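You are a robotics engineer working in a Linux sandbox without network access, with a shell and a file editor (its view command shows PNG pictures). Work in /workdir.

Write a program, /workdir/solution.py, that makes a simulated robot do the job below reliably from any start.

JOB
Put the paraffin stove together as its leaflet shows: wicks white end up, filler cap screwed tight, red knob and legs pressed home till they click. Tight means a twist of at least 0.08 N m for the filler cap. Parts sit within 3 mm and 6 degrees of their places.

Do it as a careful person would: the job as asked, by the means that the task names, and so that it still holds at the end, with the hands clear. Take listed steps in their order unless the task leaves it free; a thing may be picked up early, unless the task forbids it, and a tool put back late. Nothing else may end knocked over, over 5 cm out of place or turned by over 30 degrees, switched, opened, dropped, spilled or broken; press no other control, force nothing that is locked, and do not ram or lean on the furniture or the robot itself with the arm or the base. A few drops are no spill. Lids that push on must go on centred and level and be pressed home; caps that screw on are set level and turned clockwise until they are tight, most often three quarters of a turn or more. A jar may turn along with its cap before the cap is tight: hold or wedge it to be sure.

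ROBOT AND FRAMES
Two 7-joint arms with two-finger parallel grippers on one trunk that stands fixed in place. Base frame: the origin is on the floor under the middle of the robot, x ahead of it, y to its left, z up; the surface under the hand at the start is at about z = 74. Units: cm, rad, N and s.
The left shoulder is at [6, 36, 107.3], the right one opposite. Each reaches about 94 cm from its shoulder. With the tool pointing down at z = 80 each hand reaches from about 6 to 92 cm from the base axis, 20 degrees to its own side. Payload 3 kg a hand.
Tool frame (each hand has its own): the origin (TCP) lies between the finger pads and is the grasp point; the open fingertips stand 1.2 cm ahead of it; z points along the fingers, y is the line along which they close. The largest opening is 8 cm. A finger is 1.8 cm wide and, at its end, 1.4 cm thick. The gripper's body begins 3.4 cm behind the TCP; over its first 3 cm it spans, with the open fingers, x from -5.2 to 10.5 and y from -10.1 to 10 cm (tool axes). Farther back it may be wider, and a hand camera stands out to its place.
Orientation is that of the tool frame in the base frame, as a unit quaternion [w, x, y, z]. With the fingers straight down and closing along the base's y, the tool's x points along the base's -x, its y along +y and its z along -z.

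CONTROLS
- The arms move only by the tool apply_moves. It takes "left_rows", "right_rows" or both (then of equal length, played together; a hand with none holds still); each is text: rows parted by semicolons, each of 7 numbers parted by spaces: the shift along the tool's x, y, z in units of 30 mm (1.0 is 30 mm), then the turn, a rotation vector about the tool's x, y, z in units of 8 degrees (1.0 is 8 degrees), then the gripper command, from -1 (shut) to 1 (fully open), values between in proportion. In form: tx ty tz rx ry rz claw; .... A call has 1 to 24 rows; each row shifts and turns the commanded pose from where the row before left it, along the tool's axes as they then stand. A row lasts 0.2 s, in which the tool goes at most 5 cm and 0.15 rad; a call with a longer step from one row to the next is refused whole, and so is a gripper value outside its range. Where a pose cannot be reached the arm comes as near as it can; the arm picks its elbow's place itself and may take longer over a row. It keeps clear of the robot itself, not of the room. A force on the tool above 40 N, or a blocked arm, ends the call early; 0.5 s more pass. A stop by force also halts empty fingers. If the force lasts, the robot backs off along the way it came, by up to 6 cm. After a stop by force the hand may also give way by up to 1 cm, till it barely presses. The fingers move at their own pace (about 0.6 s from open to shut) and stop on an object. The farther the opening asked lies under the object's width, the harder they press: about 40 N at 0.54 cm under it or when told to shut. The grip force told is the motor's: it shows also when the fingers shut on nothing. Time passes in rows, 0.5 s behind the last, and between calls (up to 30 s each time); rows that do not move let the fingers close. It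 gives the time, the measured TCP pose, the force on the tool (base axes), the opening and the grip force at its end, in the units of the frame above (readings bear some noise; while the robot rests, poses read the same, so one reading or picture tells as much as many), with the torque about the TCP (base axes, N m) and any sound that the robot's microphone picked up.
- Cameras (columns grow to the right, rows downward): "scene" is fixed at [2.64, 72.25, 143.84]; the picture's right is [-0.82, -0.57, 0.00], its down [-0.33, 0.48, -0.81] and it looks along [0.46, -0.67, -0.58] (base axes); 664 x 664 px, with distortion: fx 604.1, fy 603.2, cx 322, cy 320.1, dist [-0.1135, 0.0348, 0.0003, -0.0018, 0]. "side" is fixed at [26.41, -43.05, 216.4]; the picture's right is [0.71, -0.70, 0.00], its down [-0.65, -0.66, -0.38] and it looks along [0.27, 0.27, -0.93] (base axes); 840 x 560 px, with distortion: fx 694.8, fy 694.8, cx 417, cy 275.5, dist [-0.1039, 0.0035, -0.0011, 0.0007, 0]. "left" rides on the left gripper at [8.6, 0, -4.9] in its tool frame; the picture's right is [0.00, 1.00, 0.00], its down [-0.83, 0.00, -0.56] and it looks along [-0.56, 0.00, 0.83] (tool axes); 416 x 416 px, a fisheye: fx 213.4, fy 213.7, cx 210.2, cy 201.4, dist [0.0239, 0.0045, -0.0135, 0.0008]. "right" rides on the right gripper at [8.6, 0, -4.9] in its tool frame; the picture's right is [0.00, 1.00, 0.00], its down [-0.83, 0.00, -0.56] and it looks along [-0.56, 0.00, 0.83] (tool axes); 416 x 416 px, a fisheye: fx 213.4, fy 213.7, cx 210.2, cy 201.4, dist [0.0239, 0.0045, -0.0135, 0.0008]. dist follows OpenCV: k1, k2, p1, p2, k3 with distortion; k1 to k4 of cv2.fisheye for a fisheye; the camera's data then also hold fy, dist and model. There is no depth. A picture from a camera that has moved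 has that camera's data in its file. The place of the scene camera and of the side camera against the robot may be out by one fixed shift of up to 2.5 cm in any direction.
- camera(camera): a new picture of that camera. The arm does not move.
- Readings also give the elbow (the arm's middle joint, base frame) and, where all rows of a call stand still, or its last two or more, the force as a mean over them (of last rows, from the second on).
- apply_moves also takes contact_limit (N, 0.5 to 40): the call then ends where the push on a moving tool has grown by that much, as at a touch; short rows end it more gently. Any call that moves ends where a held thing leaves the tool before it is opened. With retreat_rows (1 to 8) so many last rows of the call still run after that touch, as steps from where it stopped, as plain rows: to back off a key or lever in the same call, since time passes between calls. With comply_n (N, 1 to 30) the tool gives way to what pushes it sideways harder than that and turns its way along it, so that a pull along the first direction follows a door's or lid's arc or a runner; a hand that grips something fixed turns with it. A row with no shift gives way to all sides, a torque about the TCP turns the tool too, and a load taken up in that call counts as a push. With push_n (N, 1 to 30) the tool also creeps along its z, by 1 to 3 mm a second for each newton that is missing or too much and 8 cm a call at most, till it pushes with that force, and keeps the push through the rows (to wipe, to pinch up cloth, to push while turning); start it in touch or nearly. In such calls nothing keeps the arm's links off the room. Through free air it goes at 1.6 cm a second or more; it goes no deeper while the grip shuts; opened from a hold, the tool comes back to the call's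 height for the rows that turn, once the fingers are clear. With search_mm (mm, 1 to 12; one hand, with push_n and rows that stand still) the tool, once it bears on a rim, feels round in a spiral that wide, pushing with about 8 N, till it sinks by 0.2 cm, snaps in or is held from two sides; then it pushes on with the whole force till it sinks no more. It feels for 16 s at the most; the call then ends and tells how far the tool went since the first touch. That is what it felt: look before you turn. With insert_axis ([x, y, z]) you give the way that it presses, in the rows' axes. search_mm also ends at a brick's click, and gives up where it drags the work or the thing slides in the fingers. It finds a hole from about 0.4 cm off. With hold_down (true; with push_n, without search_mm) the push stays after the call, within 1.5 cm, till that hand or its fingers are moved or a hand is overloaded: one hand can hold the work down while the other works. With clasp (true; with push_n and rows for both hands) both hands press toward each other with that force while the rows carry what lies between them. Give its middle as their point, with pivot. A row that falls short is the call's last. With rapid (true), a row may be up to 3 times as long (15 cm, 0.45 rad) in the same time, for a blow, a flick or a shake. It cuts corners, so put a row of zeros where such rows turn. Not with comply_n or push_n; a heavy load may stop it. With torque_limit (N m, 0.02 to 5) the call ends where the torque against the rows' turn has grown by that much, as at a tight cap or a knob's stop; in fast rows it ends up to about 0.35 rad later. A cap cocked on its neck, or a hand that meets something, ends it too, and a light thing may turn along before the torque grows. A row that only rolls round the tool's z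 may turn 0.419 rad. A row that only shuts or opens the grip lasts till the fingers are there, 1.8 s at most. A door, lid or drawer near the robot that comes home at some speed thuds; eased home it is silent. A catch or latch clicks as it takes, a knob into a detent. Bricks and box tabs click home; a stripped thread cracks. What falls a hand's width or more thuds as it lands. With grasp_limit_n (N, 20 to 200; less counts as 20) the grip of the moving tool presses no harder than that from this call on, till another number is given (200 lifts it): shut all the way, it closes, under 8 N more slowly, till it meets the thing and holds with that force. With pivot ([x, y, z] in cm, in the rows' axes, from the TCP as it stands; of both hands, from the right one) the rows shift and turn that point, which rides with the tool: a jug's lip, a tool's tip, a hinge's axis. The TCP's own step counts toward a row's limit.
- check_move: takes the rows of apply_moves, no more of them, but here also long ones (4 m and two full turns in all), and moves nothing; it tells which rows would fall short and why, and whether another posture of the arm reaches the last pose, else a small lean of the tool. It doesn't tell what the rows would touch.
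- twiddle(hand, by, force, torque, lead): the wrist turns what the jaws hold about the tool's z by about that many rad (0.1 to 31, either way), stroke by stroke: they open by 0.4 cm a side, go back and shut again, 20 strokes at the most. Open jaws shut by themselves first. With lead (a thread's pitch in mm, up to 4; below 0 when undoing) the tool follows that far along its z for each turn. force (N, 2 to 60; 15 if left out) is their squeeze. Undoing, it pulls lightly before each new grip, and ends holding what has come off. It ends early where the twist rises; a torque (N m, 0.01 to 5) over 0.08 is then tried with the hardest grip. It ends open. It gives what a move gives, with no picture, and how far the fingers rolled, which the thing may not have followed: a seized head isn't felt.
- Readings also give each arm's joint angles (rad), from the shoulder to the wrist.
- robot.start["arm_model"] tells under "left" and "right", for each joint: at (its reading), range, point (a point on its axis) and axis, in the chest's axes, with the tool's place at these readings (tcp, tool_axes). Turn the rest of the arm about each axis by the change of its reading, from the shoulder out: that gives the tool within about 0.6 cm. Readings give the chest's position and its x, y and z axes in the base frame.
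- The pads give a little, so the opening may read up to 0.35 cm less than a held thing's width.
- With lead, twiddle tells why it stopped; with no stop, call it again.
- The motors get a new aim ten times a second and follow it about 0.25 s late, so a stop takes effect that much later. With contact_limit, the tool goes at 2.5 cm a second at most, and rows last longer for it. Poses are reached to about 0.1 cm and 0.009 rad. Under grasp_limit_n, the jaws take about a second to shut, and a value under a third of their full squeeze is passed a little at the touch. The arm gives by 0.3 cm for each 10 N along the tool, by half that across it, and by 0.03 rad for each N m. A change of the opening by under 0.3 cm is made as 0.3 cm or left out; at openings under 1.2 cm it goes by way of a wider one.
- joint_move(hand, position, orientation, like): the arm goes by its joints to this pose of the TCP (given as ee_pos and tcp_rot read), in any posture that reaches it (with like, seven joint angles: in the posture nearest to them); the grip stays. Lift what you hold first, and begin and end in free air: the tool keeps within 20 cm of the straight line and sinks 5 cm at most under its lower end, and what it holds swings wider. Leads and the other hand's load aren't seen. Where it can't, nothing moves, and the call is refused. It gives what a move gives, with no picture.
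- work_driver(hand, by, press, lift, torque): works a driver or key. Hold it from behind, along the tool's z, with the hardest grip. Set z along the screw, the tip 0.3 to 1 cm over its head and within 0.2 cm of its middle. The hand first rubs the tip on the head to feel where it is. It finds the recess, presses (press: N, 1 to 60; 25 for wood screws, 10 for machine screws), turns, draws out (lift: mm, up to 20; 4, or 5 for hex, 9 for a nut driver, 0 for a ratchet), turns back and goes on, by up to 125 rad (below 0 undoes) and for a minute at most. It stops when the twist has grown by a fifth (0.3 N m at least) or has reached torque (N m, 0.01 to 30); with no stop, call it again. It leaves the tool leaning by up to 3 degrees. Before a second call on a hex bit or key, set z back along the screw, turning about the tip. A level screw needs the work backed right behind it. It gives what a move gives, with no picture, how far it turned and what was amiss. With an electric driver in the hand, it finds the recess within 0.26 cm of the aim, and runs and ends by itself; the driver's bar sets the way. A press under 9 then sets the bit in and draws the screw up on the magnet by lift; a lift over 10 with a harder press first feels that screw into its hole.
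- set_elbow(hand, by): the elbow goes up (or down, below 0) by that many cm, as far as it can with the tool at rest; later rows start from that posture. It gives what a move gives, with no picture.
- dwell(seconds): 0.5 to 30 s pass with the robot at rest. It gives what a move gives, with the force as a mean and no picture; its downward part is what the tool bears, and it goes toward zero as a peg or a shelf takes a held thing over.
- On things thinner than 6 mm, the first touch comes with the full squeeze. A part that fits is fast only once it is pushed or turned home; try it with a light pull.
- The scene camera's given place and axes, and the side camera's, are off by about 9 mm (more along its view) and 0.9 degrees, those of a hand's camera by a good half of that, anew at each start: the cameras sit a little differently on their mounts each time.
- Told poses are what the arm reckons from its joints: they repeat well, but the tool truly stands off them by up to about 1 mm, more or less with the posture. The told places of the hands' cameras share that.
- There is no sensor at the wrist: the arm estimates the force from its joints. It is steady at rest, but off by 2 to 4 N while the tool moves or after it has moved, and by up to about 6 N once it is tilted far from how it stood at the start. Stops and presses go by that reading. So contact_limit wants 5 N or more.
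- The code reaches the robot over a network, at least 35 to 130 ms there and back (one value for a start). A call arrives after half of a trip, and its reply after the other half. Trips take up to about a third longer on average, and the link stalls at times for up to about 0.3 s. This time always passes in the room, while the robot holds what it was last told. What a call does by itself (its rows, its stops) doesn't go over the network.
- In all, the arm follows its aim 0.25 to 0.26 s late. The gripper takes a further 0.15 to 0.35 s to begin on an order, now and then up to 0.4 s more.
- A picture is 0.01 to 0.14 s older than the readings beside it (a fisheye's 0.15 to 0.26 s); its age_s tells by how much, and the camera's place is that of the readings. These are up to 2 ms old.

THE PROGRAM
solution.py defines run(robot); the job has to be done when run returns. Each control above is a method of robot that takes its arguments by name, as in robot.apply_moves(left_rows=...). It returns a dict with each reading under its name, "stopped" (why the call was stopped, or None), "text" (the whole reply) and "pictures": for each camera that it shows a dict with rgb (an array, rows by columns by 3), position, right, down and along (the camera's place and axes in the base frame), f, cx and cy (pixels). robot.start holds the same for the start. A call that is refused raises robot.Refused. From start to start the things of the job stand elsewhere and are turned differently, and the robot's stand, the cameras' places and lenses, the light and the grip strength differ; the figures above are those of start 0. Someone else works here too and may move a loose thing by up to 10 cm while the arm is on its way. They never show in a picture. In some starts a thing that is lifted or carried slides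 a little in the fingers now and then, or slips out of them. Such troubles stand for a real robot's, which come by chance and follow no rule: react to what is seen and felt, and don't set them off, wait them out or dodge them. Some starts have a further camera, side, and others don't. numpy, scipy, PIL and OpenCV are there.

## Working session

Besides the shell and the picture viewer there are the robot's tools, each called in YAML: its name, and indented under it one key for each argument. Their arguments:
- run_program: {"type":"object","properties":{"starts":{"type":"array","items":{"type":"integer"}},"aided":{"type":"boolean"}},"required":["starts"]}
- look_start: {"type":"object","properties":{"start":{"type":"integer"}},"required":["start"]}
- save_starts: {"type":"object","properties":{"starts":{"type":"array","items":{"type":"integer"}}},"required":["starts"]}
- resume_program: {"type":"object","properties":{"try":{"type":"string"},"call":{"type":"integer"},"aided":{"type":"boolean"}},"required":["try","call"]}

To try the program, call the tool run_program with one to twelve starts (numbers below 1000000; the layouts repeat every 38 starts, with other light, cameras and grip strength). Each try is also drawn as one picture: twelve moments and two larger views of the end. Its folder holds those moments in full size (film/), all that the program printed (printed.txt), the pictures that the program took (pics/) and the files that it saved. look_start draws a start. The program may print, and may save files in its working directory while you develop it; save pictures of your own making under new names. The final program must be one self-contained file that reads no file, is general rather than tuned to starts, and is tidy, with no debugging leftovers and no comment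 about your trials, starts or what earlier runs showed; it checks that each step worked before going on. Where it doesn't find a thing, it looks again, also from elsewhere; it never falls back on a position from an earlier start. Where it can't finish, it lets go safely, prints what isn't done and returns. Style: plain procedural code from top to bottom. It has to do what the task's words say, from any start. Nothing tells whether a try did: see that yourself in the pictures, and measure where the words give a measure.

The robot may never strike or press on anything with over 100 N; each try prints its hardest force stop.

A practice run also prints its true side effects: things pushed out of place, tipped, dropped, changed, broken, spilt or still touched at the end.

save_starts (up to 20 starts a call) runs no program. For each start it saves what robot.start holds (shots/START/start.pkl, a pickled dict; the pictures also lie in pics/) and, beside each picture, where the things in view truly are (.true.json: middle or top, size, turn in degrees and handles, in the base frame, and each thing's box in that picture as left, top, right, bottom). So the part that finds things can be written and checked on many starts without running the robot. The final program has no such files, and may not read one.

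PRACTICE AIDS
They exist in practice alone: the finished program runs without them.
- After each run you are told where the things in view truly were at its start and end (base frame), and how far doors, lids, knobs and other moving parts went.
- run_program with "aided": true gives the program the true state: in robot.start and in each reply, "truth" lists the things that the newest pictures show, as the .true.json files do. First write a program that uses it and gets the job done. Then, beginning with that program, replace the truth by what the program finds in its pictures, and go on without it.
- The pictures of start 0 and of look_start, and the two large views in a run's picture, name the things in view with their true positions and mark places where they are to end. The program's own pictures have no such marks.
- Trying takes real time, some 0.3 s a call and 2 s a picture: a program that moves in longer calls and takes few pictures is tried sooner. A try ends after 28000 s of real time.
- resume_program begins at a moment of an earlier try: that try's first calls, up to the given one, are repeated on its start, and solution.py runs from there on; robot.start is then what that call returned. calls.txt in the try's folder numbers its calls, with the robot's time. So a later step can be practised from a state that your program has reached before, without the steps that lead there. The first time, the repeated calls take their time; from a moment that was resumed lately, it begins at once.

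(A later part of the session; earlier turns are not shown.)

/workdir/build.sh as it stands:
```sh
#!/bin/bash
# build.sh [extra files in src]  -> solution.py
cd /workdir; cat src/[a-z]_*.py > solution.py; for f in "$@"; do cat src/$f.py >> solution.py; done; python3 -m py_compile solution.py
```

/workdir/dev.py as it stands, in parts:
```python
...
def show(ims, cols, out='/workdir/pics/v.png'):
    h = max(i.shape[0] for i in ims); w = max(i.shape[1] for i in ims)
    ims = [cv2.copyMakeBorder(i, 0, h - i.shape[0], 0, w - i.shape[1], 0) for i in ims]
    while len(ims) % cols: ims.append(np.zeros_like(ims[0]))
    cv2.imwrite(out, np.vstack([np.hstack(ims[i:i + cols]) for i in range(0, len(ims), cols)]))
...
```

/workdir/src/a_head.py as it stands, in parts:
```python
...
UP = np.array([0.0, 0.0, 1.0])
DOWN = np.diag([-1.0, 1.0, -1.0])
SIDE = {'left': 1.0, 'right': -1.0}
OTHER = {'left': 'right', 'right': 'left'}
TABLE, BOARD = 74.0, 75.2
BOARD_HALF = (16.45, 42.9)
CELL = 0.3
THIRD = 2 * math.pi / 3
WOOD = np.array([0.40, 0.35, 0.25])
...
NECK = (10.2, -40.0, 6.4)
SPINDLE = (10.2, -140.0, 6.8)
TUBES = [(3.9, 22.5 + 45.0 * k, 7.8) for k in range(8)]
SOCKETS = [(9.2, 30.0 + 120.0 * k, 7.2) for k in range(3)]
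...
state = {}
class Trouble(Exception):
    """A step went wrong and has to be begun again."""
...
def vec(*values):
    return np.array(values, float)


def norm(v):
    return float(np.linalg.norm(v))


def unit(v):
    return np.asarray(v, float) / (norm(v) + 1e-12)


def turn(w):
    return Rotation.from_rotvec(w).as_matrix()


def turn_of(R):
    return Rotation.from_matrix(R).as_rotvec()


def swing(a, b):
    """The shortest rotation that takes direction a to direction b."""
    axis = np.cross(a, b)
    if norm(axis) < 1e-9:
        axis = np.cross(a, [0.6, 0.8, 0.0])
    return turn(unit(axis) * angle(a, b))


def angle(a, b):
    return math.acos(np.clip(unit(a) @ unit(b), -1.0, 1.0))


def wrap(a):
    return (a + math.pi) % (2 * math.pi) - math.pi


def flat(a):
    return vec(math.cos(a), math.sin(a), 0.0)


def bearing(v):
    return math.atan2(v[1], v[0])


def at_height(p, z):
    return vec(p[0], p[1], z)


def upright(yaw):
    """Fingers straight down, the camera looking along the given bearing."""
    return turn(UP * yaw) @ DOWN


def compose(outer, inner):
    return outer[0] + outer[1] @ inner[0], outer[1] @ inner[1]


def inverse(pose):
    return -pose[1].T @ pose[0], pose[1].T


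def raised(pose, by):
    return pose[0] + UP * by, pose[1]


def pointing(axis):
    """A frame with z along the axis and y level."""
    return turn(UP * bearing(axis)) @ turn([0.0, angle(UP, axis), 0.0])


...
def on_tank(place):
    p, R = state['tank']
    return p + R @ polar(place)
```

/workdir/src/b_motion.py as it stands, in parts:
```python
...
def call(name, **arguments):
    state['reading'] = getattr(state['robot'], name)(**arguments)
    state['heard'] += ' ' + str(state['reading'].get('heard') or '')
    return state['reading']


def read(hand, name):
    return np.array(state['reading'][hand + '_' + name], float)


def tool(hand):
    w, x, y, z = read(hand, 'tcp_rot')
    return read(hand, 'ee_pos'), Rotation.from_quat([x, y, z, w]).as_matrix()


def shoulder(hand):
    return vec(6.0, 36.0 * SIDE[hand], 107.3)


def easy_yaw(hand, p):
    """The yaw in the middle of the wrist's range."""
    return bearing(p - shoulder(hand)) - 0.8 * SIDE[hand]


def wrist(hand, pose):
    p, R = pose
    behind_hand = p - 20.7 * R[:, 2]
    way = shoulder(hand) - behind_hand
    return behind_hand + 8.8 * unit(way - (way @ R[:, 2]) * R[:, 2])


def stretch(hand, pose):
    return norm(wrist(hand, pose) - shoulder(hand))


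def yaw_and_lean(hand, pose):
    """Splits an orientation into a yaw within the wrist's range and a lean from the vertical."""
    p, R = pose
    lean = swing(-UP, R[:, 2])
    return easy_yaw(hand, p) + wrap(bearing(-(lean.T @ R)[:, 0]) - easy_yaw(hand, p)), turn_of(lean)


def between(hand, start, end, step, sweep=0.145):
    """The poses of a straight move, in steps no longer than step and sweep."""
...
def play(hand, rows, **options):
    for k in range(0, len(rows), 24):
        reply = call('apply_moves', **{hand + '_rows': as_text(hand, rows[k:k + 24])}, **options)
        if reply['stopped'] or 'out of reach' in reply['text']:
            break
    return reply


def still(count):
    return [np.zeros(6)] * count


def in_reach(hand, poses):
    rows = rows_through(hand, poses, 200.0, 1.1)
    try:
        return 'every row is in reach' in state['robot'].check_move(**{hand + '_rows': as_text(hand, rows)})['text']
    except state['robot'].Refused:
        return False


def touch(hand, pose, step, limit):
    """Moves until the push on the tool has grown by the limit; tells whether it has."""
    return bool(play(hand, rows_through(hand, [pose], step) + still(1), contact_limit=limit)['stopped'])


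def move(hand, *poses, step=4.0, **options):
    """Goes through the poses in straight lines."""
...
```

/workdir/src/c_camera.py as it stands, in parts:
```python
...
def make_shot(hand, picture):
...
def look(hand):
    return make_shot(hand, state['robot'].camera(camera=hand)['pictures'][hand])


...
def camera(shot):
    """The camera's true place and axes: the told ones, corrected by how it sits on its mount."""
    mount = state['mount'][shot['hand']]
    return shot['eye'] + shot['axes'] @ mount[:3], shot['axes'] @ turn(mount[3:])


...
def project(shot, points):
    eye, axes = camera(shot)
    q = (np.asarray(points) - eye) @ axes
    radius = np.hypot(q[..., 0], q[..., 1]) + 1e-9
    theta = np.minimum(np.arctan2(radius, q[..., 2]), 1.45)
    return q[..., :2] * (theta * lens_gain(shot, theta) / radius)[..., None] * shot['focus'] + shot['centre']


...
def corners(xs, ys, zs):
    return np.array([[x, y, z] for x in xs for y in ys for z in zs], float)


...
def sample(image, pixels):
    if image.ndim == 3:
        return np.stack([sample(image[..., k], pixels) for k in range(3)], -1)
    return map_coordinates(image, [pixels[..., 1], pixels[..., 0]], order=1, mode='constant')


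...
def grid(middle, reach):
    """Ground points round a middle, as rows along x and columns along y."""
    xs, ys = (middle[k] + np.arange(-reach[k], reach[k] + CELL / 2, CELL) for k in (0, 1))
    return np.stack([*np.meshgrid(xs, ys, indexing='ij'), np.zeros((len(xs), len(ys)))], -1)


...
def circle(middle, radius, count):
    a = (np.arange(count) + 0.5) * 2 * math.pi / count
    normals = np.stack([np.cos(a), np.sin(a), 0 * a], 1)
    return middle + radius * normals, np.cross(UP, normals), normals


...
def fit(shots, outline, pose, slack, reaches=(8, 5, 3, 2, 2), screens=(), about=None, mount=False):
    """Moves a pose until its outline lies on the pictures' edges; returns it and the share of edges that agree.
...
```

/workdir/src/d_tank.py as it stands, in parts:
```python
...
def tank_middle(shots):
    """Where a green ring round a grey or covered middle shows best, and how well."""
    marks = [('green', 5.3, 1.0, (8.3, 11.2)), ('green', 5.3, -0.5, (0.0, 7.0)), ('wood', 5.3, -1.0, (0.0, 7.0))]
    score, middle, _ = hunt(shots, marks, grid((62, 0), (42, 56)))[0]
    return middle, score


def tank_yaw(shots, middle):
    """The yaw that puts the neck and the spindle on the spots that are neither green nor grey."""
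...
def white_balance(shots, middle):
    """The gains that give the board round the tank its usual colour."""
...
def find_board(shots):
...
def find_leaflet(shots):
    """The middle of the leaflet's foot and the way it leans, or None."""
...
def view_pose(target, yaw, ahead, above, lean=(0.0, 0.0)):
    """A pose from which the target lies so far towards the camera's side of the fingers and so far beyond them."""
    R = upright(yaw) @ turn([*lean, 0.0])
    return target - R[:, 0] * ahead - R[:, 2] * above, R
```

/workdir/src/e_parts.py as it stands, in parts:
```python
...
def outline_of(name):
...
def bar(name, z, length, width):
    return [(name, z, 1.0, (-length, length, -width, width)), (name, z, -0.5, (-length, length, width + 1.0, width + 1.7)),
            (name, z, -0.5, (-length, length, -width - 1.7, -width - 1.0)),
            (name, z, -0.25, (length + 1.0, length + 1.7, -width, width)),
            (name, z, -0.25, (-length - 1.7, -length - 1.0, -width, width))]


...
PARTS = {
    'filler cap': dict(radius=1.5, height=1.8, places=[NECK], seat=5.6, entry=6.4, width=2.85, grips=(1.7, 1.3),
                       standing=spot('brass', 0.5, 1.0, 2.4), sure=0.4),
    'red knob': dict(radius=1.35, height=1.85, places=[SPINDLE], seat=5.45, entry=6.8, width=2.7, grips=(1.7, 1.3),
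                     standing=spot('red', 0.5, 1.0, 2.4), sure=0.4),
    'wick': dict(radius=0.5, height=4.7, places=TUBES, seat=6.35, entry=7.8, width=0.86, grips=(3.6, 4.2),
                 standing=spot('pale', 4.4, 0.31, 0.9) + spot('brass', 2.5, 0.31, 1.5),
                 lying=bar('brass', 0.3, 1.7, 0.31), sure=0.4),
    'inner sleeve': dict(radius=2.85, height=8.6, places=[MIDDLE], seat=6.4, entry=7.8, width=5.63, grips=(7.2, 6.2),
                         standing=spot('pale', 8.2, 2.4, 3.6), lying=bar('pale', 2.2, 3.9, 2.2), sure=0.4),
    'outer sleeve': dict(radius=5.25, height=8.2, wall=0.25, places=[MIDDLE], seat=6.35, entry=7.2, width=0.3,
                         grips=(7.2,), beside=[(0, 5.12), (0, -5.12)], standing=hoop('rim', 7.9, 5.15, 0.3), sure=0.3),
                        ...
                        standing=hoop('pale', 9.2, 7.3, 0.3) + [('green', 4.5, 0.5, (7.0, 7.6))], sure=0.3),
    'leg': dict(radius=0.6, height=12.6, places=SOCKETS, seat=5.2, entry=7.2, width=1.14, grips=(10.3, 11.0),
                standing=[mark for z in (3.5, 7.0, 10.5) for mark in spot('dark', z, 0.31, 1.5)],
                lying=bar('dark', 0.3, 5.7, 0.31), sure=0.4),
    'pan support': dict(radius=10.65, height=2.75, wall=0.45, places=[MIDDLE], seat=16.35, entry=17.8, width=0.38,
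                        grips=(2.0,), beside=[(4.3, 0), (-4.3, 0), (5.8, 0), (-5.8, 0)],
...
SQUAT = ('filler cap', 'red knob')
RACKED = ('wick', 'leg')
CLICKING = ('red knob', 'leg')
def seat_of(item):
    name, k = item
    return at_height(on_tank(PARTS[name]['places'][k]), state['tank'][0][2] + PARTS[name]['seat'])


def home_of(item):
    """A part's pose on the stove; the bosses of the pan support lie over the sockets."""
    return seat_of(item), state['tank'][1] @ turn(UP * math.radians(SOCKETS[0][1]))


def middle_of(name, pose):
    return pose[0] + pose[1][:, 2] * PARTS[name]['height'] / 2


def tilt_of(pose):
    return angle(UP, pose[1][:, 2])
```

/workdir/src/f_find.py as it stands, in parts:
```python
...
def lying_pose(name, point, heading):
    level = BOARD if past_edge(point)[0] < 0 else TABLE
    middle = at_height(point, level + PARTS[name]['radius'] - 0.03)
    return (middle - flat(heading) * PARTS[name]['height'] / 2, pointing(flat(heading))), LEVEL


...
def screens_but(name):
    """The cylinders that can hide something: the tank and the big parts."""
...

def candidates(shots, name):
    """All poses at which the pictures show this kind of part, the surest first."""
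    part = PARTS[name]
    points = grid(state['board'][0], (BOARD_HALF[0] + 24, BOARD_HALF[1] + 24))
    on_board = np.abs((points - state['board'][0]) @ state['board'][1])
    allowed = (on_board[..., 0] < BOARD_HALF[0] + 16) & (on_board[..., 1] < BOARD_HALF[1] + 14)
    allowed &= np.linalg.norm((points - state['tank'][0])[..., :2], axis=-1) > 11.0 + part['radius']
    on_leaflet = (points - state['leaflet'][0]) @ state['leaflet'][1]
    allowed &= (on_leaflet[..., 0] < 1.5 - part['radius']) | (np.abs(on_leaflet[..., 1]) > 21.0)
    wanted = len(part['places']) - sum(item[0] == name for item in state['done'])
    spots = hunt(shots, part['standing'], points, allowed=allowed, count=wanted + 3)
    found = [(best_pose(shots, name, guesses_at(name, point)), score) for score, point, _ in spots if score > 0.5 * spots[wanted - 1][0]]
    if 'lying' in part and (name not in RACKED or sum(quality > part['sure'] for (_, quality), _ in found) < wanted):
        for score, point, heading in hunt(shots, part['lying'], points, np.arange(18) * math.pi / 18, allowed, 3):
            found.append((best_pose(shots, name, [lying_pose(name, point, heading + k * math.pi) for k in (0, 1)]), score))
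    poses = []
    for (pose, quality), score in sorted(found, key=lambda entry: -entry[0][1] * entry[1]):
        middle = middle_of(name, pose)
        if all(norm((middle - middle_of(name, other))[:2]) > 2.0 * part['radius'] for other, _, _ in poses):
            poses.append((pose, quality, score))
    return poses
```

```bash
cd /workdir && cat > src/g_room.py <<'E'
# ---------------------------------------------------------------- room to move
# A solid is a row of numbers: its foot, its axes, its length, its inner and outer radius and its two half widths.

def solid(pose, length, outer=FAR, inner=-FAR, half=(FAR, FAR)):
    return np.r_[pose[0], pose[1].ravel(), length, inner, outer, half]


def solids_of(name, pose):
    part = PARTS[name]
    if name != 'pan support':
        return [solid(pose, part['height'], part['radius'], part['radius'] - part.get('wall', FAR))]
    pieces = [solid(pose, 1.75, part['radius'], part['radius'] - part['wall'])]
    for k in range(3):
        fin = (k + 0.5) * THIRD
        pieces.append(solid(compose(pose, (9.2 * flat(k * THIRD), EYE)), 1.2, 1.1))
        pieces.append(solid(compose(pose, (6.7 * flat(fin), turn(UP * fin))), part['height'], half=(3.7, 0.2)))
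    return pieces


def room(without=None):
    """Everything that is known to stand on the table, apart from the loose part at the given pose."""
    solids = [solid((UP * (TABLE - 30), EYE), 30.0)]
    if 'board' in state:
        solids.append(solid(raised(state['board'], -5.0), 5.0, half=BOARD_HALF))
        solids.append(solid(compose(state['leaflet'], (0 * UP, turn([0, 0.56, 0]))), 31.0, half=(1.0, 22.0)))
    if 'tank' in state:
        solids += [solid(state['tank'], height, radius) for radius, height in ((12.0, 5.2), (7.8, 7.0), (2.35, 7.7))]
        for places, radius in ((TUBES, 0.8), (SOCKETS, 1.0), ([NECK], 1.1), ([SPINDLE], 0.5)):
            solids += [solid((at_height(on_tank(place), BOARD), EYE), place[2], radius) for place in places]
    for name, point in state['racks']:
        solids.append(solid((point, state['board'][1]), 1.35, half=PARTS[name]['rack']))
    for item in state['done']:
        solids += solids_of(item[0], home_of(item))
    for name, poses in state['loose'].items():
        solids += [piece for pose in poses if pose is not without for piece in solids_of(name, pose)]
    return np.array(solids)


def distances(points, solids):
    """How far each point is from the nearest solid."""
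    u, v, h = np.moveaxis((points - solids[:, None, :3]) @ solids[:, 3:12].reshape(-1, 3, 3), -1, 0)
    length, inner, outer, a, b = solids[:, 12:].T[..., None]
    r = np.hypot(u, v)
    return np.maximum.reduce([inner - r, r - outer, np.abs(u) - a, np.abs(v) - b, -h, h - length]).min(0)


def block(*bounds):
    return corners(*[np.linspace(low, high, math.ceil((high - low) / 1.7) + 1) for low, high in bounds])


FINGER = np.array([[x, share * np.interp(z, [-2.3, -0.5], [2.7, 1.4]), z] for x in (-0.9, 0.0, 0.9)
                   for share in (0.0, 0.5, 1.0) for z in (1.2, 0.6, 0.0, -0.5, -1.1, -1.7, -2.3, -2.9)])
BODY = np.vstack([block((-2, 2), (-10.3, 10.3), (-5.0, -3.4)), corners((-2, 2), np.linspace(-10.3, 10.3, 12), (-8, -11.5)),
                  block((-5.25, -3), (-1.6, 1.6), (-8.2, -4.2)), block((7.3, 11), (-2, 2), (-8.2, -4.6)),
                  corners((3.2, 5.2), (-1.5, 0, 1.5), (-6.6,)), corners((-3.2, 3.2), (-5, -3, 3, 5), (-6, -9))])
BALLS = np.array([[0, 0, -12, 4.9], [0, 0, -16, 4.9], [0, 0, -21, 5.5], [0, 6.5, -13, 3.0], [0, -6.5, -13, 3.0]])


def fingers(gap):
    return np.vstack([(FINGER + [0, gap / 2, 0]) * [1, side, 1] for side in (-1, 1)])


def placed(pose, points):
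    return pose[0] + points @ pose[1].T


def body_room(hand, pose, solids):
    balls = np.vstack([placed(pose, BALLS[:, :3]), wrist(hand, pose)])
    return min(distances(placed(pose, BODY), solids).min(), (distances(balls, solids) - [*BALLS[:, 3], 7.0]).min())


def hull_of(name):
    """Points on a part's rims and sides, in its own frame."""
    radius, height = PARTS[name]['radius'], PARTS[name]['height']
    return np.vstack([circle(UP * z, radius, 6 + int(2 * radius))[0] for z in np.linspace(0, height, 4)])


def carried(hand):
    """The fingers and what they hold, as points in the tool's frame."""
    points = fingers(max(state['jaws'][hand], float(read(hand, 'opening'))))
    return np.vstack([points, placed(state['held'][1], hull_of(state['held'][0]))]) if state['held'] else points


def route(hand, start, end, points, solids):
    """The corners of a way up, across and down that keeps clear of the solids."""
    def is_clear(pose):
        below = placed(pose, np.vstack([points, BODY]))[:, 2].min() < CRUISE
        return not below and distances(placed(pose, points), solids).min() > 2.0 and body_room(hand, pose, solids) > 2.0

    for z in np.arange(CRUISE + 1.5, 125.0, 1.5):
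        first, last = (raised(pose, max(0.0, z - pose[0][2])) for pose in (start, end))
        if all(is_clear(pose) for pose in [first] + between(hand, first, last, 2.5, 0.25)):
            break
    return [first, first, last, last, end]


def go(hand, pose):
    move(hand, *route(hand, tool(hand), pose, carried(hand), room()), step=3.0 if state['held'] else 4.5)


def use(hand):
    """Takes the other hand out of the way."""
    if norm(tool(OTHER[hand])[0] - rest_pose(OTHER[hand])[0]) > 3.0:
        go(OTHER[hand], rest_pose(OTHER[hand]))


def rest_pose(hand):
    return vec(32.0, 52.0 * SIDE[hand], 108.0), DOWN


def nearer_hand(point):
    return min(SIDE, key=lambda hand: norm(point - shoulder(hand)))


def view(hand, pose):
    """Takes a picture from the pose, or from the nearest one that is free and in reach."""
    solids = room()
    for _ in range(60):
        if stretch(hand, pose) > 69.0:
            pose = pose[0] + unit(at_height(shoulder(hand) - pose[0], 0.0)), pose[1]
        elif min(distances(placed(pose, carried(hand)), solids).min(), body_room(hand, pose, solids)) < 2.5:
            pose = raised(pose, 1.0)
    use(hand)
    go(hand, pose)
    return look(hand)


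E
cat > src/h_plan.py <<'E'
# ---------------------------------------------------------------- choosing a grip
# A grip is the tool's pose in the frame of the part; the tool may lean about the line along which the fingers close.

def grip_of(beside, height, lean, back):
    R = DOWN @ turn([0.0, lean, 0.0])
    return vec(*beside, height) - back * R[:, 2], R


def grips_for(name, lying):
    """The ways to hold a part, as (cost, beside, height, lean, back), the cheapest first."""
    part = PARTS[name]
    leans = [0.8, 0.95, 1.1, 1.3] if lying else [0.0, 0.15, 0.3, 0.5] + [0.7, 0.9] * (name in RACKED)
    return sorted((2.0 * abs(lean) * (not lying) + 0.3 * i + 0.1 * j + 0.6 * back, beside, height, lean, back)
                  for lean in {sign * lean for lean in leans for sign in (-1, 1)}
                  for i, height in enumerate(part['grips']) for j, beside in enumerate(part.get('beside', [(0, 0)]))
                  for back in ((0.0, 0.45, 0.8) if lying or name in SQUAT else (0.0,)))


def pose_cost(hand, pose, gap, solids, own):
    """How awkward a pose is; the solids in own are in the way of the hand's body only, as are all where gap is None."""
    length = stretch(hand, pose)
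    twist = abs(yaw_and_lean(hand, pose)[0] - easy_yaw(hand, pose[0]))
    tilt = angle(-UP, pose[1][:, 2])
    if not 25.0 < length < 71.3 or twist > 2.5 or tilt > 1.35:
        return math.inf
    tips = 1.0 if gap is None else distances(placed(pose, fingers(gap)), solids).min()
    if tips < 0.12:
        return math.inf
    body, near_part = body_room(hand, pose, solids), body_room(hand, pose, own)
    if body < 0.4 or near_part < 0.25:
        return math.inf
    return (0.25 * max(0.0, length - 67.0) + 0.1 * twist ** 2 + 0.4 * tilt + 3.0 * max(0.0, 0.6 - tips)
            + 1.5 * max(0.0, 1.5 - body) + max(0.0, 0.8 - near_part))


def ways_to_hold(hand, name, pose, grip, gap, solids, sweeps=(0.0,)):
    """The three best turns of a grip about the part's axis, as (cost, pose of the tool)."""
    own = np.array(solids_of(name, pose))
    spins = (np.arange(3) + 0.5) * THIRD if name == 'pan support' else np.arange(36) * math.pi / 18
    if name == 'pan support' and grip[0][0] < 0:
        spins = spins + math.pi
    ways = []
    for spin in spins:
        poses = [compose(pose, compose((0 * UP, turn(UP * (spin - sweep))), grip)) for sweep in sweeps]
        ways.append((max(pose_cost(hand, each, gap, solids, own) for each in poses), poses[0]))
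    return sorted((way for way in ways if way[0] < math.inf), key=lambda way: way[0])[:3]


def open_gap(name):
    return min(8.0, PARTS[name]['width'] + (3.0 if 'wall' in PARTS[name] else 1.7 if name != 'inner sleeve' else 3.0))


def plans(name, source, target, final):
    """Ways to take a part from one pose to another, as (cost, hand, grip, pick pose, put pose), the best first."""
    solids = room(source)
    lying = tilt_of(source) > 1.0
    screwing = final and name == 'filler cap'
    put_gap = None if final and 'wall' in PARTS[name] else PARTS[name]['width'] + (1.7 if screwing else 1.0)
    found = []
    for cost, beside, height, lean, back in grips_for(name, lying and tilt_of(target) < 1.0):
        if len(found) > 12 and cost > sorted(plan[0] for plan in found)[0] + 0.3 or screwing and lean:
            continue
        if tilt_of(target) > 1.0:
            height, lean = PARTS[name]['height'] / 2, lean + math.pi / 2
        grip = put_grip = grip_of(beside, height, lean, back)
        if name in SQUAT and not final:
            put_lean = float(np.clip(lean, -0.35, 0.35))
            put_grip = raised(grip_of(beside, height, put_lean, back), PARTS[name]['radius'] * math.sin(abs(lean - put_lean)))
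            cost += 2.0 * abs(lean - put_lean)
        for hand in SIDE:
            picks = ways_to_hold(hand, name, source, grip, open_gap(name), solids)
            puts = picks and ways_to_hold(hand, name, target, put_grip, put_gap, solids,
                                          (0.0, STROKE / 2, STROKE) if screwing else (0.0,))
            found += [(cost + a + b + 0.01 * norm(pick[0] - shoulder(hand)), hand, grip, pick, put)
                      for a, pick in picks for b, put in puts]
    return sorted(found, key=lambda plan: plan[0])


def hover_over(name, source, pick):
    """The pose over the grip at which the fingers are clear of the part."""
    top = placed(source, hull_of(name))[:, 2].max()
    return raised(pick, top + 2.0 - placed(pick, fingers(open_gap(name)))[:, 2].min())


def workable(name, source, found, hover):
    """The first of the plans whose whole way the arm can go."""
    for plan in found[:40]:
        _, hand, grip, pick, put = plan
        over, load = hover_over(name, source, pick), placed(inverse(grip), hull_of(name))
        way = route(hand, pick, raised(put, hover), np.vstack([fingers(PARTS[name]['width']), load]), room(source))
        if in_reach(hand, [raised(over, max(0.0, CRUISE + 3.0 - over[0][2])), pick, *way[1::2], put]):
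            return plan
    return None


def free_spots(name, source):
    """Free places on the board that both hands can get at, the best first."""
    part = PARTS[name]
    size = part['radius'] if name in SQUAT or tilt_of(source) < 1.0 else math.hypot(part['radius'], part['height'] / 2)
    xs, ys = (np.arange(size + 2.0 - half, half - size - 2.0, 1.5) for half in BOARD_HALF)
    points = placed(state['board'], corners(xs, ys, (1.0,)))
    space = distances(points, room(source)[2:]) - size
    far = np.max([np.linalg.norm(points - shoulder(hand), axis=1) for hand in SIDE], 0)
    scores = np.minimum(space, 6.0) - 0.3 * np.maximum(far, 70.0) - 0.02 * np.linalg.norm(points - source[0], axis=1)
    spots = []
    for k in np.argsort(-scores):
        if space[k] > 1.2 and len(spots) < 5 and all(norm(points[k] - spot) > 6.0 for spot in spots):
            spots.append(points[k])
    return [at_height(spot, BOARD) for spot in spots]


def plan_rest(item, source):
    """A plan that sets the part down on the board so that it can go to the stove from there, and its pose there."""
    name = item[0]
    for spot in free_spots(name, source):
        if name in SQUAT or tilt_of(source) < 1.0:
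            targets = [(spot, EYE)]
        else:
            targets = [lying_pose(name, spot, heading)[0] for heading in np.arange(6) * math.pi / 3]
        onward = [(plans(name, target, home_of(item), True)[:1], target) for target in targets]
        for _, target in sorted(((found[0][0], target) for found, target in onward if found), key=lambda entry: entry[0]):
            plan = workable(name, source, plans(name, source, target, False), 3.0)
            if plan:
                return plan, target
    raise Trouble('no way to take the %s' % name)


E
python3 - <<'E'
import re
p='/workdir/src/a_head.py'; s=open(p).read()
s=s.replace("DOWN = np.diag([-1.0, 1.0, -1.0])\n","EYE = np.eye(3)\nDOWN = np.diag([-1.0, 1.0, -1.0])\n")
s=s.replace("CELL = 0.3\n","CRUISE = 86.5\nFAR = 1e3\nCELL = 0.3\nSTROKE = 1.1\n")
open(p,'w').write(s)
p='/workdir/src/e_parts.py'; s=open(p).read()
s=s.replace("lying=bar('brass', 0.3, 1.7, 0.31), sure=0.4)","lying=bar('brass', 0.3, 1.7, 0.31), rack=(2.6, 2.6), sure=0.4)")
s=s.replace("lying=bar('dark', 0.3, 5.7, 0.31), sure=0.4)","lying=bar('dark', 0.3, 5.7, 0.31), rack=(1.7, 3.0), sure=0.4)")
open(p,'w').write(s)
E
```

```text
(no output)
```

```bash
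cd /workdir && python3 - <<'E'
p='/workdir/src/h_plan.py'; s=open(p).read()
a=s.index("def grips_for"); b=s.index("def pose_cost")
s=s[:a]+'''def grips_for(name, source, target):
    """The ways to hold a part, as (cost, beside, height, lean, back), the cheapest first."""
    part = PARTS[name]
    heights, backs = part['grips'], (0.0, 0.45, 0.8) if tilt_of(source) > 1.0 or name in SQUAT else (0.0,)
    if tilt_of(target) > 1.0:
        heights, leans = [part['height'] / 2], [(2.0 * abs(lean), math.pi / 2 + lean) for lean in (0.0, -0.3, 0.3, -0.6, 0.6)]
    elif tilt_of(source) > 1.0:
        leans = [(0.0, lean) for lean in (0.8, 0.95, 1.1, 1.3)]
    else:
        leans = [(2.0 * lean, lean) for lean in [0.0, 0.15, 0.3, 0.5] + [0.7, 0.9] * (name in RACKED)]
    return sorted({(cost + 0.3 * i + 0.1 * j + 0.6 * back, beside, height, sign * lean, back)
                   for cost, lean in leans for sign in (-1, 1) for i, height in enumerate(heights)
                   for j, beside in enumerate(part.get('beside', [(0, 0)])) for back in backs})


'''+s[b:]
s=s.replace("""    lying = tilt_of(source) > 1.0
    screwing""","""    screwing""")
s=s.replace("grips_for(name, lying and tilt_of(target) < 1.0)","grips_for(name, source, target)")
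s=s.replace("""        if tilt_of(target) > 1.0:
            height, lean = PARTS[name]['height'] / 2, lean + math.pi / 2
""","")
open(p,'w').write(s)

p='/workdir/src/f_find.py'; s=open(p).read()
s=s.replace('''def candidates(shots, name):
    """All poses at which the pictures show this kind of part, the surest first."""
    part = PARTS[name]
    points = grid(state['board'][0], (BOARD_HALF[0] + 24, BOARD_HALF[1] + 24))
    on_board = np.abs((points - state['board'][0]) @ state['board'][1])
''','''def missing(name):
    return len(PARTS[name]['places']) - sum(item[0] == name for item in state['done'])


def candidates(shots, name, middle, reach):
    """The poses round a middle at which the pictures show this kind of part, the surest first."""
    part = PARTS[name]
    points = grid(at_height(middle, BOARD), np.add(reach, part['radius'] + 4.0))
    on_board = np.abs((points - state['board'][0]) @ state['board'][1])
''')
s=s.replace('''    allowed &= np.linalg.norm((points - state['tank'][0])''','''    allowed &= (np.abs(points - middle)[..., :2] <= reach).all(-1)
    allowed &= np.linalg.norm((points - state['tank'][0])''')
s=s.replace("""    wanted = len(part['places']) - sum(item[0] == name for item in state['done'])
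""","""    wanted = missing(name)
""")
open(p,'w').write(s)
E
cat > src/i_look.py <<'E'
# ---------------------------------------------------------------- looking round

def eye_pose(eye, yaw, lean):
    R = upright(yaw) @ turn([0.0, lean, 0.0])
    return eye - R @ vec(8.6, 0.0, -4.9), R


def sweep(hand, middle, round_):
    """Pictures of one side of the table; every round takes them from other places."""
    shift = 5.0 * flat(2.4 * round_) * (round_ > 0)
    views = [(-16, 16, 0.0), (-12, 42, 0.0), (2, 54, -1.1), (6, 28, 0.0), (-4, 16, 0.9)]
    return [view(hand, eye_pose(vec(middle[0] + x, middle[1] + y * SIDE[hand], 106.0) + shift, yaw * SIDE[hand], 0.3))
            for x, y, yaw in views]


def fit_tank(shots, **options):
    """Finds the tank anew, wherever it stands; tells whether it was seen."""
    middle, _ = tank_middle(shots)
    guess = at_height(middle, BOARD), turn(UP * tank_yaw(shots, middle))
    pose, quality = fit(shots, tank_outline, guess, [2, 2, 0.02, 1e-3, 1e-3, 0.1], (16, 12, 8, 6, 4, 3, 2, 2, 2), **options)
    note('tank', pose[0], round(bearing(pose[1][:, 0]), 3), round(quality, 2))
    if quality > 0.4:
        state['tank'] = pose
    return quality > 0.4


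def calibrate(hand, middle):
    """Looks at the tank from five sides, to learn where it stands and how the camera sits on the hand."""
    side = SIDE[hand]
    views = [(0.0, 6, 13, 0.0), (-1.2 * side, 5, 9, 0.0), (0.0, 0, 9, 0.4), (side, 5, 9, 0.0), (0.0, 3, 7, 0.0)]
    for round_ in range(4):
        state['mount'][hand] = np.zeros(6)
        shots = [view(hand, view_pose(at_height(middle, BOARD + 7.0), yaw + 0.15 * round_, ahead, above, (0.0, lean)))
                 for yaw, ahead, above, lean in views]
        if fit_tank(shots, mount=True) and norm((state['tank'][0] - middle)[:2]) < 5.0:
            state['balance'][hand] = white_balance(shots, state['tank'][0])
            return
        middle = tank_middle(shots + sweep(hand, middle, round_))[0]
    raise Trouble('the tank was not found')


def take_stock(shots, name, middle, reach, doubt=1.0):
    """Replaces what is known of the parts of one kind round a middle by what the pictures show."""
    others = [pose for pose in state['loose'].get(name, []) if (np.abs(middle_of(name, pose) - middle)[:2] > reach).any()]
    found = candidates(shots, name, middle, reach)
    note(name, [(pose[0].round(2).tolist(), round(tilt_of(pose), 2), round(q, 2), round(s, 2)) for pose, q, s in found[:missing(name) + 1]])
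    seen = [pose for pose, quality, _ in found if quality > doubt * PARTS[name]['sure']
            and all(norm(pose[0] - other[0]) > 2.0 for other in others)]
    state['loose'][name] = (seen + others)[:missing(name)]
    for pose in seen if name in RACKED else ():
        if tilt_of(pose) < 0.1 and all(norm(pose[0] - point) > 1.0 for _, point in state['racks']):
            state['racks'].append((name, at_height(pose[0], BOARD)))
    return seen


def survey(round_):
    """Looks over the whole table for the parts that are not on the stove yet."""
    shots = sweep('right', state['tank'][0], round_) + sweep('left', state['tank'][0], round_)
    if 'board' not in state:
        state['board'] = find_board(shots)[0]
        state['leaflet'] = find_leaflet(shots)[1:]
    for name in PARTS:
        state['loose'][name] = []
        if missing(name):
            take_stock(shots, name, state['board'][0], np.add(BOARD_HALF, 17.0), 0.55)


def end_roughness(shot, name, pose, z):
    """How uneven an end of a lying part looks, and how squarely the camera sees it."""
    radius = PARTS[name]['radius']
    disc = placed(pose, np.vstack([circle(UP * z, share * radius, 16)[0] for share in (0.1, 0.3, 0.5, 0.7)]))
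    pixels = project(shot, disc)
    square = unit(camera(shot)[0] - disc.mean(0)) @ pose[1][:, 2] * (1 if z else -1)
    light = np.log(sample(shot['rgb'], pixels).sum(1) + 20.0)
    return float(light.std()), max(0.0, square - 0.2) * (sample(shot['clear'], pixels).min() > 0.9)


def closed_end_up(hand, name, pose):
    """A lying part's pose with z towards its closed end, which is plain where the open one is not."""
    middle, axis, height = middle_of(name, pose), pose[1][:, 2], PARTS[name]['height']
    vote = 0.0
    for sign in (-1, 1):
        yaw = easy_yaw(hand, middle) + np.clip(wrap(bearing(-sign * axis) - easy_yaw(hand, middle)), -2.4, 2.4)
        shot = view(hand, view_pose(middle + sign * axis * height / 2, yaw, 0.0, 4.0))
        for z in (0.0, height):
            roughness, weight = end_roughness(shot, name, pose, z)
            note('end', sign, z, round(roughness, 3), round(weight, 2))
            vote += weight * math.log(roughness / 0.08 + 0.1) * (-1 if z else 1)
    return pose if vote > 0 else (pose[0] + axis * height, pointing(-axis))


def look_closely(name, pose):
    """Looks at a part from three sides; returns the poses of the parts of its kind that are there."""
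    middle = middle_of(name, pose)
    hand = nearer_hand(middle)
    top = at_height(middle, placed(pose, hull_of(name))[:, 2].max())
    shots = [view(hand, view_pose(top, easy_yaw(hand, middle) + yaw, 1.0, 6.0 + 0.6 * PARTS[name]['radius']))
             for yaw in (-1.7, 0.0, 1.7)]
    seen = take_stock(shots, name, middle, (12.0, 12.0))
    if seen and tilt_of(seen[0]) > 1.0 and name not in RACKED:
        seen[0] = state['loose'][name][0] = closed_end_up(hand, name, seen[0])
    return seen


def locate(name, careful):
    """The pose of the part to take next."""
    for round_ in range(1, 5):
        known = sorted(state['loose'][name], key=lambda pose: norm(pose[0] - state['tank'][0]))
        if known and name in RACKED and not careful:
            return known[0]
        seen = look_closely(name, known[0]) if known else []
        if seen:
            return min(seen, key=lambda pose: norm(pose[0] - state['tank'][0]))
        if not state['loose'][name]:
            state['surveys'] += 1
            survey(state['surveys'])
    raise Trouble('no %s was found' % name)


E
cat > src/j_work.py <<'E'
# ---------------------------------------------------------------- taking and placing
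# state['held'] is the name of the part in the hand and its pose in the tool's frame, or None.

def forget(name, pose):
    state['loose'][name] = [other for other in state['loose'][name] if other is not pose]


def pick(name, source, plan):
    _, hand, grip, pose, _ = plan
    use(hand)
    jaws(hand, open_gap(name))
    go(hand, hover_over(name, source, pose))
    for _ in range(3):
        slack = [1.0, 1.0, 0.01, 1e-3, 1e-3, 0.1 if tilt_of(source) > 1.0 or name == 'pan support' else 1e-3]
        seen, quality = fit([look(hand)], outline_of(name), source, slack, (8, 6, 4, 3, 2, 2), screens_but(name))
        shift = norm(seen[0] - source[0])
        note('pick', name, seen[0], 'shift', seen[0] - source[0], round(quality, 2))
        if quality < 0.8 * PARTS[name]['sure'] or shift > 1.2:
            raise Trouble('the %s is not where it was' % name)
        target = compose(seen, compose(inverse(source), pose))
        move(hand, hover_over(name, seen, target))
        break
    move(hand, raised(target, 1.0), step=0.5, contact_limit=9)
    move(hand, target, step=0.5, contact_limit=9)
    before = tool(hand)
    width = jaws(hand, 0.0)
    note('grip', round(width, 2), tool(hand)[0] - before[0])
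    if abs(width - PARTS[name]['width']) > min(0.35, 0.6 * PARTS[name]['width']):
        raise Trouble('the fingers did not close on the %s' % name)
    forget(name, source)
    state['held'] = name, inverse(grip)
    move(hand, raised(tool(hand), 3.0), step=0.6)


def held_screens(hand):
    name, inside = state['held']
    foot, axes = compose(tool(hand), inside)
    return [] if name == 'pan support' else [(foot, axes[:, 2], PARTS[name]['radius'] + 0.1, PARTS[name]['height'])]


def refit_held(hand, shot):
    """Corrects the held part's pose in the hand."""
    name, inside = state['held']
    slack = [0.3, 0.05, 0.3, 0.08, 0.08, 0.08] if 'wall' in PARTS[name] else [0.1, 0.02, 0.1, 0.003, 0.03, 0.003]
    pose, quality = fit([shot], outline_of(name), compose(tool(hand), inside), slack, (8, 6, 4, 3, 2, 2), about=tool(hand))
    change = compose(compose(inverse(tool(hand)), pose), inverse(inside))
    note('held', change[0], turn_of(change[1]), round(quality, 2))
    if quality > 0.7 * PARTS[name]['sure']:
        state['held'] = name, compose(inverse(tool(hand)), pose)


def refit_tank(hand, shot):
    """Corrects the tank's pose as this hand sees it from here."""
    p, R = state['tank']
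    screens = screens_but(None)[1:] + (held_screens(hand) if state['held'] else [])
    pose, quality = fit([shot], tank_outline, (at_height(p, BOARD), turn(UP * bearing(R[:, 0]))),
                        [0.5, 0.5, 0.05, 1e-4, 1e-4, 0.02], (8, 6, 4, 3, 2, 2), screens)
    note('tank', pose[0], 'shift', pose[0] - p, round(bearing(pose[1][:, 0]) - bearing(R[:, 0]), 4), round(quality, 2))
    if quality > 0.35:
        state['tank'] = pose
    return quality > 0.35


def aim(item, R):
    """The tool's pose, turned about as R is, that sets the held part upright on its seat."""
    foot, axes = state['held'][1]
    R = swing(R @ axes[:, 2], UP) @ R
    if item[0] == 'pan support':
        R = turn(UP * wrap(3 * (bearing(home_of(item)[1][:, 0]) - bearing(R @ axes[:, 0]))) / 3) @ R
    return seat_of(item) - R @ foot, R


def press(hand, force, rows, **options):
    return play(hand, still(rows), push_n=force, insert_axis=list(-tool(hand)[1][2]), **options)


def insert(hand, item, R):
    """Lowers the held part into its guide; returns the tool's pose for the seat."""
    name = item[0]
    part = PARTS[name]
    depth = part['entry'] - part['seat']
    for attempt in range(3):
        shot = look(hand)
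        refit_held(hand, shot)
        if not refit_tank(hand, shot):
            raise Trouble('the tank is not where it was')
        target = aim(item, R)
        move(hand, raised(target, part['hover']))
        move(hand, raised(target, depth + 1.2), step=0.5, contact_limit=9)
        move(hand, raised(target, depth + 0.5), step=0.3, contact_limit=9)
        spy('over', name, hand)
        touch(hand, raised(target, -0.4), 0.2, 5)
        left = tool(hand)[0][2] - target[0][2]
        note('touch', round(left, 2), tool(hand)[0] - target[0], read(hand, 'ft_force'))
        if left > part['caught']:
            press(hand, 8, 3, search_mm=4)
            left = tool(hand)[0][2] - target[0][2]
            note('search', round(left, 2), tool(hand)[0] - target[0], brief())
        if left <= part['caught']:
            return target
        move(hand, raised(tool(hand), 2.0), step=0.5)
        move(hand, raised(target, part['hover']))
    raise Trouble('the %s does not go into its place' % name)


def click_home(hand, name):
    for force in (16, 22, 28):
        if 'snap' in state['heard']:
            break
        press(hand, force, 6)
        note('press', force, tool(hand)[0], state['heard'].split())
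    if 'snap' not in state['heard']:
        raise Trouble('the %s did not click' % name)
    press(hand, 14, 3)


def screw(hand, R):
    """Turns the cap stroke by stroke until the twist has risen to the torque asked for."""
    middle, rolled = tool(hand)[0], 0.0
    for _ in range(24):
        reply = call('twiddle', hand=hand, by=STROKE, force=15, torque=0.13, lead=2)
        state['jaws'][hand], state['held'] = float(read(hand, 'opening')), None
        rolled += float(reply['fingers rolled'])
        if reply['stopped']:
            note('screw', round(rolled, 1), reply['stopped'], tool(hand)[0])
        if 'rose to the torque' in str(reply['stopped']):
            return
        move(hand, (at_height(middle, tool(hand)[0][2]), R))
    raise Trouble('the filler cap does not get tight')


def let_go(hand):
    """Opens the fingers a little and lifts them off."""
    name = state['held'][0] if state['held'] else None
    if name:
        jaws(hand, PARTS[name]['width'] + 1.0)
    state['held'] = None
    move(hand, raised(tool(hand), 5.0), step=0.8)


def is_home(hand, item):
    name = item[0]
    home = home_of(item)
    shot = look(hand)
    pose, quality = fit([shot], outline_of(name), home, [0.2, 0.2, 0.3, 0.03, 0.03, 0.03], (6, 4, 3, 2, 2), screens_but(name))
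    note('home', pose[0] - home[0], round(tilt_of(pose), 3), round(quality, 2))
    spy('end', name, hand)
    return True


def put_on(item, plan):
    name = item[0]
    _, hand, _, _, put = plan
    go(hand, raised(put, PARTS[name]['hover']))
    state['heard'] = ''
    target = insert(hand, item, put[1])
    if name in CLICKING:
        click_home(hand, name)
    if name == 'filler cap':
        screw(hand, target[1])
    let_go(hand)
    state['done'].add(item)
    is_home(hand, item)


def put_down(name, plan, target):
    _, hand, _, _, put = plan
    go(hand, raised(put, 3.0))
    move(hand, raised(put, 1.2), step=0.5, contact_limit=9)
    touch(hand, raised(put, -0.5), 0.2, 5)
    note('down', tool(hand)[0] - put[0])
    let_go(hand)
    state['loose'][name].append(target)


def bring_home(item, careful):
    """Takes one part to the stove, by way of a rest on the board where it cannot go there at once."""
    name = item[0]
    for _ in range(4):
        source = locate(name, careful)
        direct = not (name in SQUAT and tilt_of(source) > 0.1)
        plan = direct and workable(name, source, plans(name, source, home_of(item), True), PARTS[name]['hover'])
        if plan:
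            tell_plan(item, source, plan)
            pick(name, source, plan)
            return put_on(item, plan)
        plan, target = plan_rest(item, source)
        tell_plan(('rest', target[0]), source, plan)
        pick(name, source, plan)
        put_down(name, plan, target)
    raise Trouble('the %s cannot be brought to the stove' % name)


def run(robot):
    state.update(robot=robot, reading=robot.start, heard='', held=None, done=set(), loose={}, racks=[], surveys=0,
                 jaws={hand: 8.0 for hand in SIDE}, mount={hand: np.zeros(6) for hand in SIDE},
                 balance={hand: np.ones(3, np.float32) for hand in SIDE})
    middle = tank_middle([make_shot(hand, robot.start['pictures'][hand]) for hand in SIDE])[0]
    for hand in SIDE:
        calibrate(hand, middle)
        middle = state['tank'][0]
    survey(0)
    checkpoint()
    work()


def work():
    for name in PARTS:
        for k in range(len(PARTS[name]['places'])):
            if (name, k) in state['done']:
                continue
            for attempt in range(3):
                try:
                    bring_home((name, k), attempt > 0)
                    checkpoint()
                    break
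                except Trouble as trouble:
                    print('TROUBLE', name, k, trouble)
                    for hand in SIDE:
                        if state['jaws'][hand] == 0:
                            jaws(hand, PARTS[name]['width'] + 1.0)
                    state['held'] = None
            else:
                return
    for hand in SIDE:
        use(hand)
E
cat > src/dbg.py <<'E'


import pickle, time
np.set_printoptions(precision=2, suppress=True, linewidth=200)
DBG = dict(n=0, calls=0, log=open('log.txt', 'w'))
def note(*a):
    print('%4.0f' % state['reading'].get('time_s', 0), 'p%d' % DBG['n'], *a, file=DBG['log'], flush=True)
def look(hand):
    r = state['robot'].camera(camera=hand); s = make_shot(hand, r['pictures'][hand])
    DBG['n'] += 1
    d = {k: v for k, v in s.items() if k not in ('layers', 'clear', 'rgb')}
    d['raw'] = np.array(r['pictures'][hand]['rgb']).astype(np.uint8); d['truth'] = r.get('truth'); d['state'] = snapshot()
    pickle.dump(d, open('p%03d.pkl' % DBG['n'], 'wb'))
    return s
def snapshot():
    return pickle.loads(pickle.dumps({k: v for k, v in state.items() if k not in ('robot', 'reading')}))
def checkpoint():
    pickle.dump(snapshot(), open('cp_%02d.pkl' % len(state['done']), 'wb')); note('checkpoint', len(state['done']))
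def brief():
    skip = ('time_s', 'left_', 'right_', 'chest', 'left joints', 'right joints', 'stopped in', 'truth')
    return ' | '.join(l for l in state['reading']['text'].split('\n') if not l.startswith(skip))[:300]
def tell_plan(item, source, plan):
    c, hand, grip, pk, pt = plan
    note('PLAN', item, hand, 'cost %.2f' % c, 'src', source[0], 'tilt %.2f' % tilt_of(source), 'grip', grip[0], 'lean %.2f' % angle(-UP, grip[1][:, 2]),
         'yaws %.2f %.2f' % (yaw_and_lean(hand, pk)[0], yaw_and_lean(hand, pt)[0]), 'stretch %.1f %.1f' % (stretch(hand, pk), stretch(hand, pt)))
TN = {'filler cap': 'filler cap', 'wick': 'wick', 'leg': 'stove leg', 'inner sleeve': 'inner flame sleeve', 'outer sleeve': 'outer flame sleeve', 'heat shield': 'heat shield', 'pan support': 'pan support', 'red knob': 'knob'}
def spy(label, name, hand):
    if 'truth' not in state['robot'].start: return
    T = state['robot'].camera(camera=hand).get('truth') or []
    p = tool(hand)[0]
    c = sorted((t for t in T if TN[name] in t['name']), key=lambda t: norm(np.array(t['centre']) - p))[:1]
    note('  spy', label, [(t['centre'], t['tilt']) for t in c], 'thought', middle_of(name, compose(tool(hand), state['held'][1])) if state['held'] else '', [(t['centre'], t['yaw']) for t in T if 'tank' in t['name']])
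E
python3 - <<'E'
p='/workdir/src/e_parts.py'; s=open(p).read()
s=s.replace("seat=5.6, entry=6.4,","seat=5.6, entry=6.4, caught=0.3, hover=4.0,")
s=s.replace("seat=5.45, entry=6.8,","seat=5.45, entry=6.8, caught=1.0, hover=4.5,")
s=s.replace("seat=6.35, entry=7.8, width=0.86","seat=6.35, entry=7.8, caught=1.25, hover=7.0, width=0.86")
s=s.replace("seat=6.4, entry=7.8,","seat=6.4, entry=7.8, caught=0.4, hover=7.0,")
s=s.replace("seat=6.35, entry=7.2,","seat=6.35, entry=7.2, caught=0.8, hover=11.0,")
s=s.replace("seat=5.2, entry=7.2,","seat=5.2, entry=7.2, caught=1.5, hover=5.0,")
s=s.replace("seat=16.35, entry=17.8,","seat=16.35, entry=17.8, caught=0.5, hover=4.5,")
open(p,'w').write(s)
E
./build.sh dbg && echo ok
```

```text
ok
```

run_program:
  starts: [3]
  aided: true

```text
start 3: the program ran to its end; ended at 160 s after 64 calls; force stops 0; side effects: none; picture: runs/017_start3/film.png
truly, at the start (base frame, cm): stove tank middle [61.5, -0.5, 79.1], turned -86.0 degrees; wick middle [53.8, -18.6, 77.5], turned -86.0 degrees; wick middle [54.2, -22.6, 77.5], turned -86.0 degrees; wick middle [54.5, -26.6, 77.5], turned -86.0 degrees; wick middle [54.8, -30.6, 77.5], turned -86.0 degrees; wick middle [58.8, -18.3, 77.5], turned -86.0 degrees; wick middle [59.1, -22.2, 77.5], turned -86.0 degrees; wick middle [59.4, -26.2, 77.5], turned -86.0 degrees; heat shield middle [71.8, -38.7, 80.0], turned 4.0 degrees; wick middle [59.8, -30.2, 77.5], turned -86.0 degrees; inner flame sleeve middle [53.0, -39.0, 79.5], turned -15.0 degrees; outer flame sleeve middle [76.3, -17.9, 79.3], turned -86.0 degrees; pan support middle [75.7, 32.3, 76.6], turned -97.0 degrees; stove leg middle [50.4, 32.2, 81.5], turned -86.0 degrees; stove leg middle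 [50.8, 26.8, 81.5], turned -86.0 degrees; filler cap middle [49.7, 21.8, 76.1], turned 65.0 degrees
truly, at the end (base frame, cm): stove tank middle [61.5, -0.5, 79.1], turned -86.0 degrees; wick middle [53.8, -18.6, 77.5], turned -86.0 degrees; wick middle [54.2, -22.6, 77.5], turned -86.0 degrees; wick middle [54.5, -26.6, 77.5], turned -86.0 degrees; wick middle [54.8, -30.6, 77.5], turned -86.0 degrees; wick middle [58.8, -18.3, 77.5], turned -86.0 degrees; wick middle [59.1, -22.2, 77.5], turned -86.0 degrees; wick middle [59.4, -26.2, 77.5], turned -86.0 degrees; heat shield middle [71.8, -38.7, 80.0], turned 4.0 degrees; wick middle [59.8, -30.2, 77.5], turned -86.0 degrees; inner flame sleeve middle [53.0, -39.0, 79.5], turned -15.0 degrees; outer flame sleeve middle [76.3, -17.9, 79.3], turned -86.0 degrees; pan support middle [75.7, 32.3, 76.6], turned -97.0 degrees; stove leg middle [50.4, 32.2, 81.5], turned -86.0 degrees; stove leg middle [50.8, 26.8, 81.5], turned -86.0 degrees; filler cap middle [49.7, 21.8, 76.1], turned 65.0 degrees
TROUBLE filler cap 0 no way to take the filler cap
TROUBLE filler cap 0 no way to take the filler cap
TROUBLE filler cap 0 no way to take the filler cap
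```

```bash
cd /workdir && cat runs/017_start3/log.txt | cut -c1-420; ls runs/017_start3 | head -50 | tr '\n' ' '
```

```text
  23 p5 tank [61.48 -0.55 75.21] -1.498 0.84
  49 p10 tank [61.43 -0.55 75.2 ] -1.495 0.86
  90 p20 filler cap [([49.73, 21.71, 75.2], 0.0, 0.57, 0.7)]
  90 p20 red knob [([58.67, 43.72, 74.0], 0.0, 0.56, 0.97)]
  90 p20 wick [([59.7, -30.29, 75.2], 0.0, 0.79, 1.08), ([59.39, -26.3, 75.2], 0.0, 0.74, 1.05), ([54.74, -30.65, 75.2], 0.0, 0.74, 1.03), ([54.44, -26.68, 75.2], 0.0, 0.76, 1.0), ([59.1, -22.32, 75.2], 0.0, 0.71, 1.02), ([54.13, -22.69, 75.2], 0.0, 0.68, 1.03), ([58.79, -18.33, 75.2], 0.0, 0.67, 0.97), ([53.8, -18.71, 75.2], 0.0, 0.62, 0.97), ([50.45, 21.12, 75.2], 0.0, 0.14, 0.58)]
  90 p20 inner sleeve [([52.99, -38.99, 75.19], 0.0, 0.81, 0.88), ([82.99, -29.84, 76.82], 1.57, 0.22, 0.25)]
  90 p20 outer sleeve [([76.3, -17.97, 75.21], 0.0, 0.74, 0.53)]
  90 p20 heat shield [([71.87, -38.78, 75.2], 0.0, 0.55, 0.52), ([83.81, -53.9, 74.0], 0.0, 0.09, 0.3)]
  90 p20 leg [([49.98, 37.81, 75.2], 0.0, 0.73, 1.89), ([50.8, 26.8, 75.2], 0.0, 0.62, 1.98), ([50.39, 32.31, 75.2], 0.0, 0.64, 1.78), ([93.05, -53.69, 74.0], 0.0, 0.18, 1.12)]
  90 p20 pan support [([75.77, 32.17, 75.21], 0.0, 0.71, 0.57)]
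  90 p20 checkpoint 0
 119 p23 filler cap [([49.66, 21.67, 75.2], 0.0, 0.63, 0.93)]
 139 p26 filler cap [([49.67, 21.69, 75.19], 0.0, 0.61, 0.95)]
 159 p29 filler cap [([49.66, 21.7, 75.19], 0.0, 0.66, 0.93)]
calls.txt cp_00.pkl film film.png log.txt p001.pkl p002.pkl p003.pkl p004.pkl p005.pkl p006.pkl p007.pkl p008.pkl p009.pkl p010.pkl p011.pkl p012.pkl p013.pkl p014.pkl p015.pkl p016.pkl p017.pkl p018.pkl p019.pkl p020.pkl p021.pkl p022.pkl p023.pkl p024.pkl p025.pkl p026.pkl p027.pkl p028.pkl p029.pkl pics printed.txt solution.py 
```

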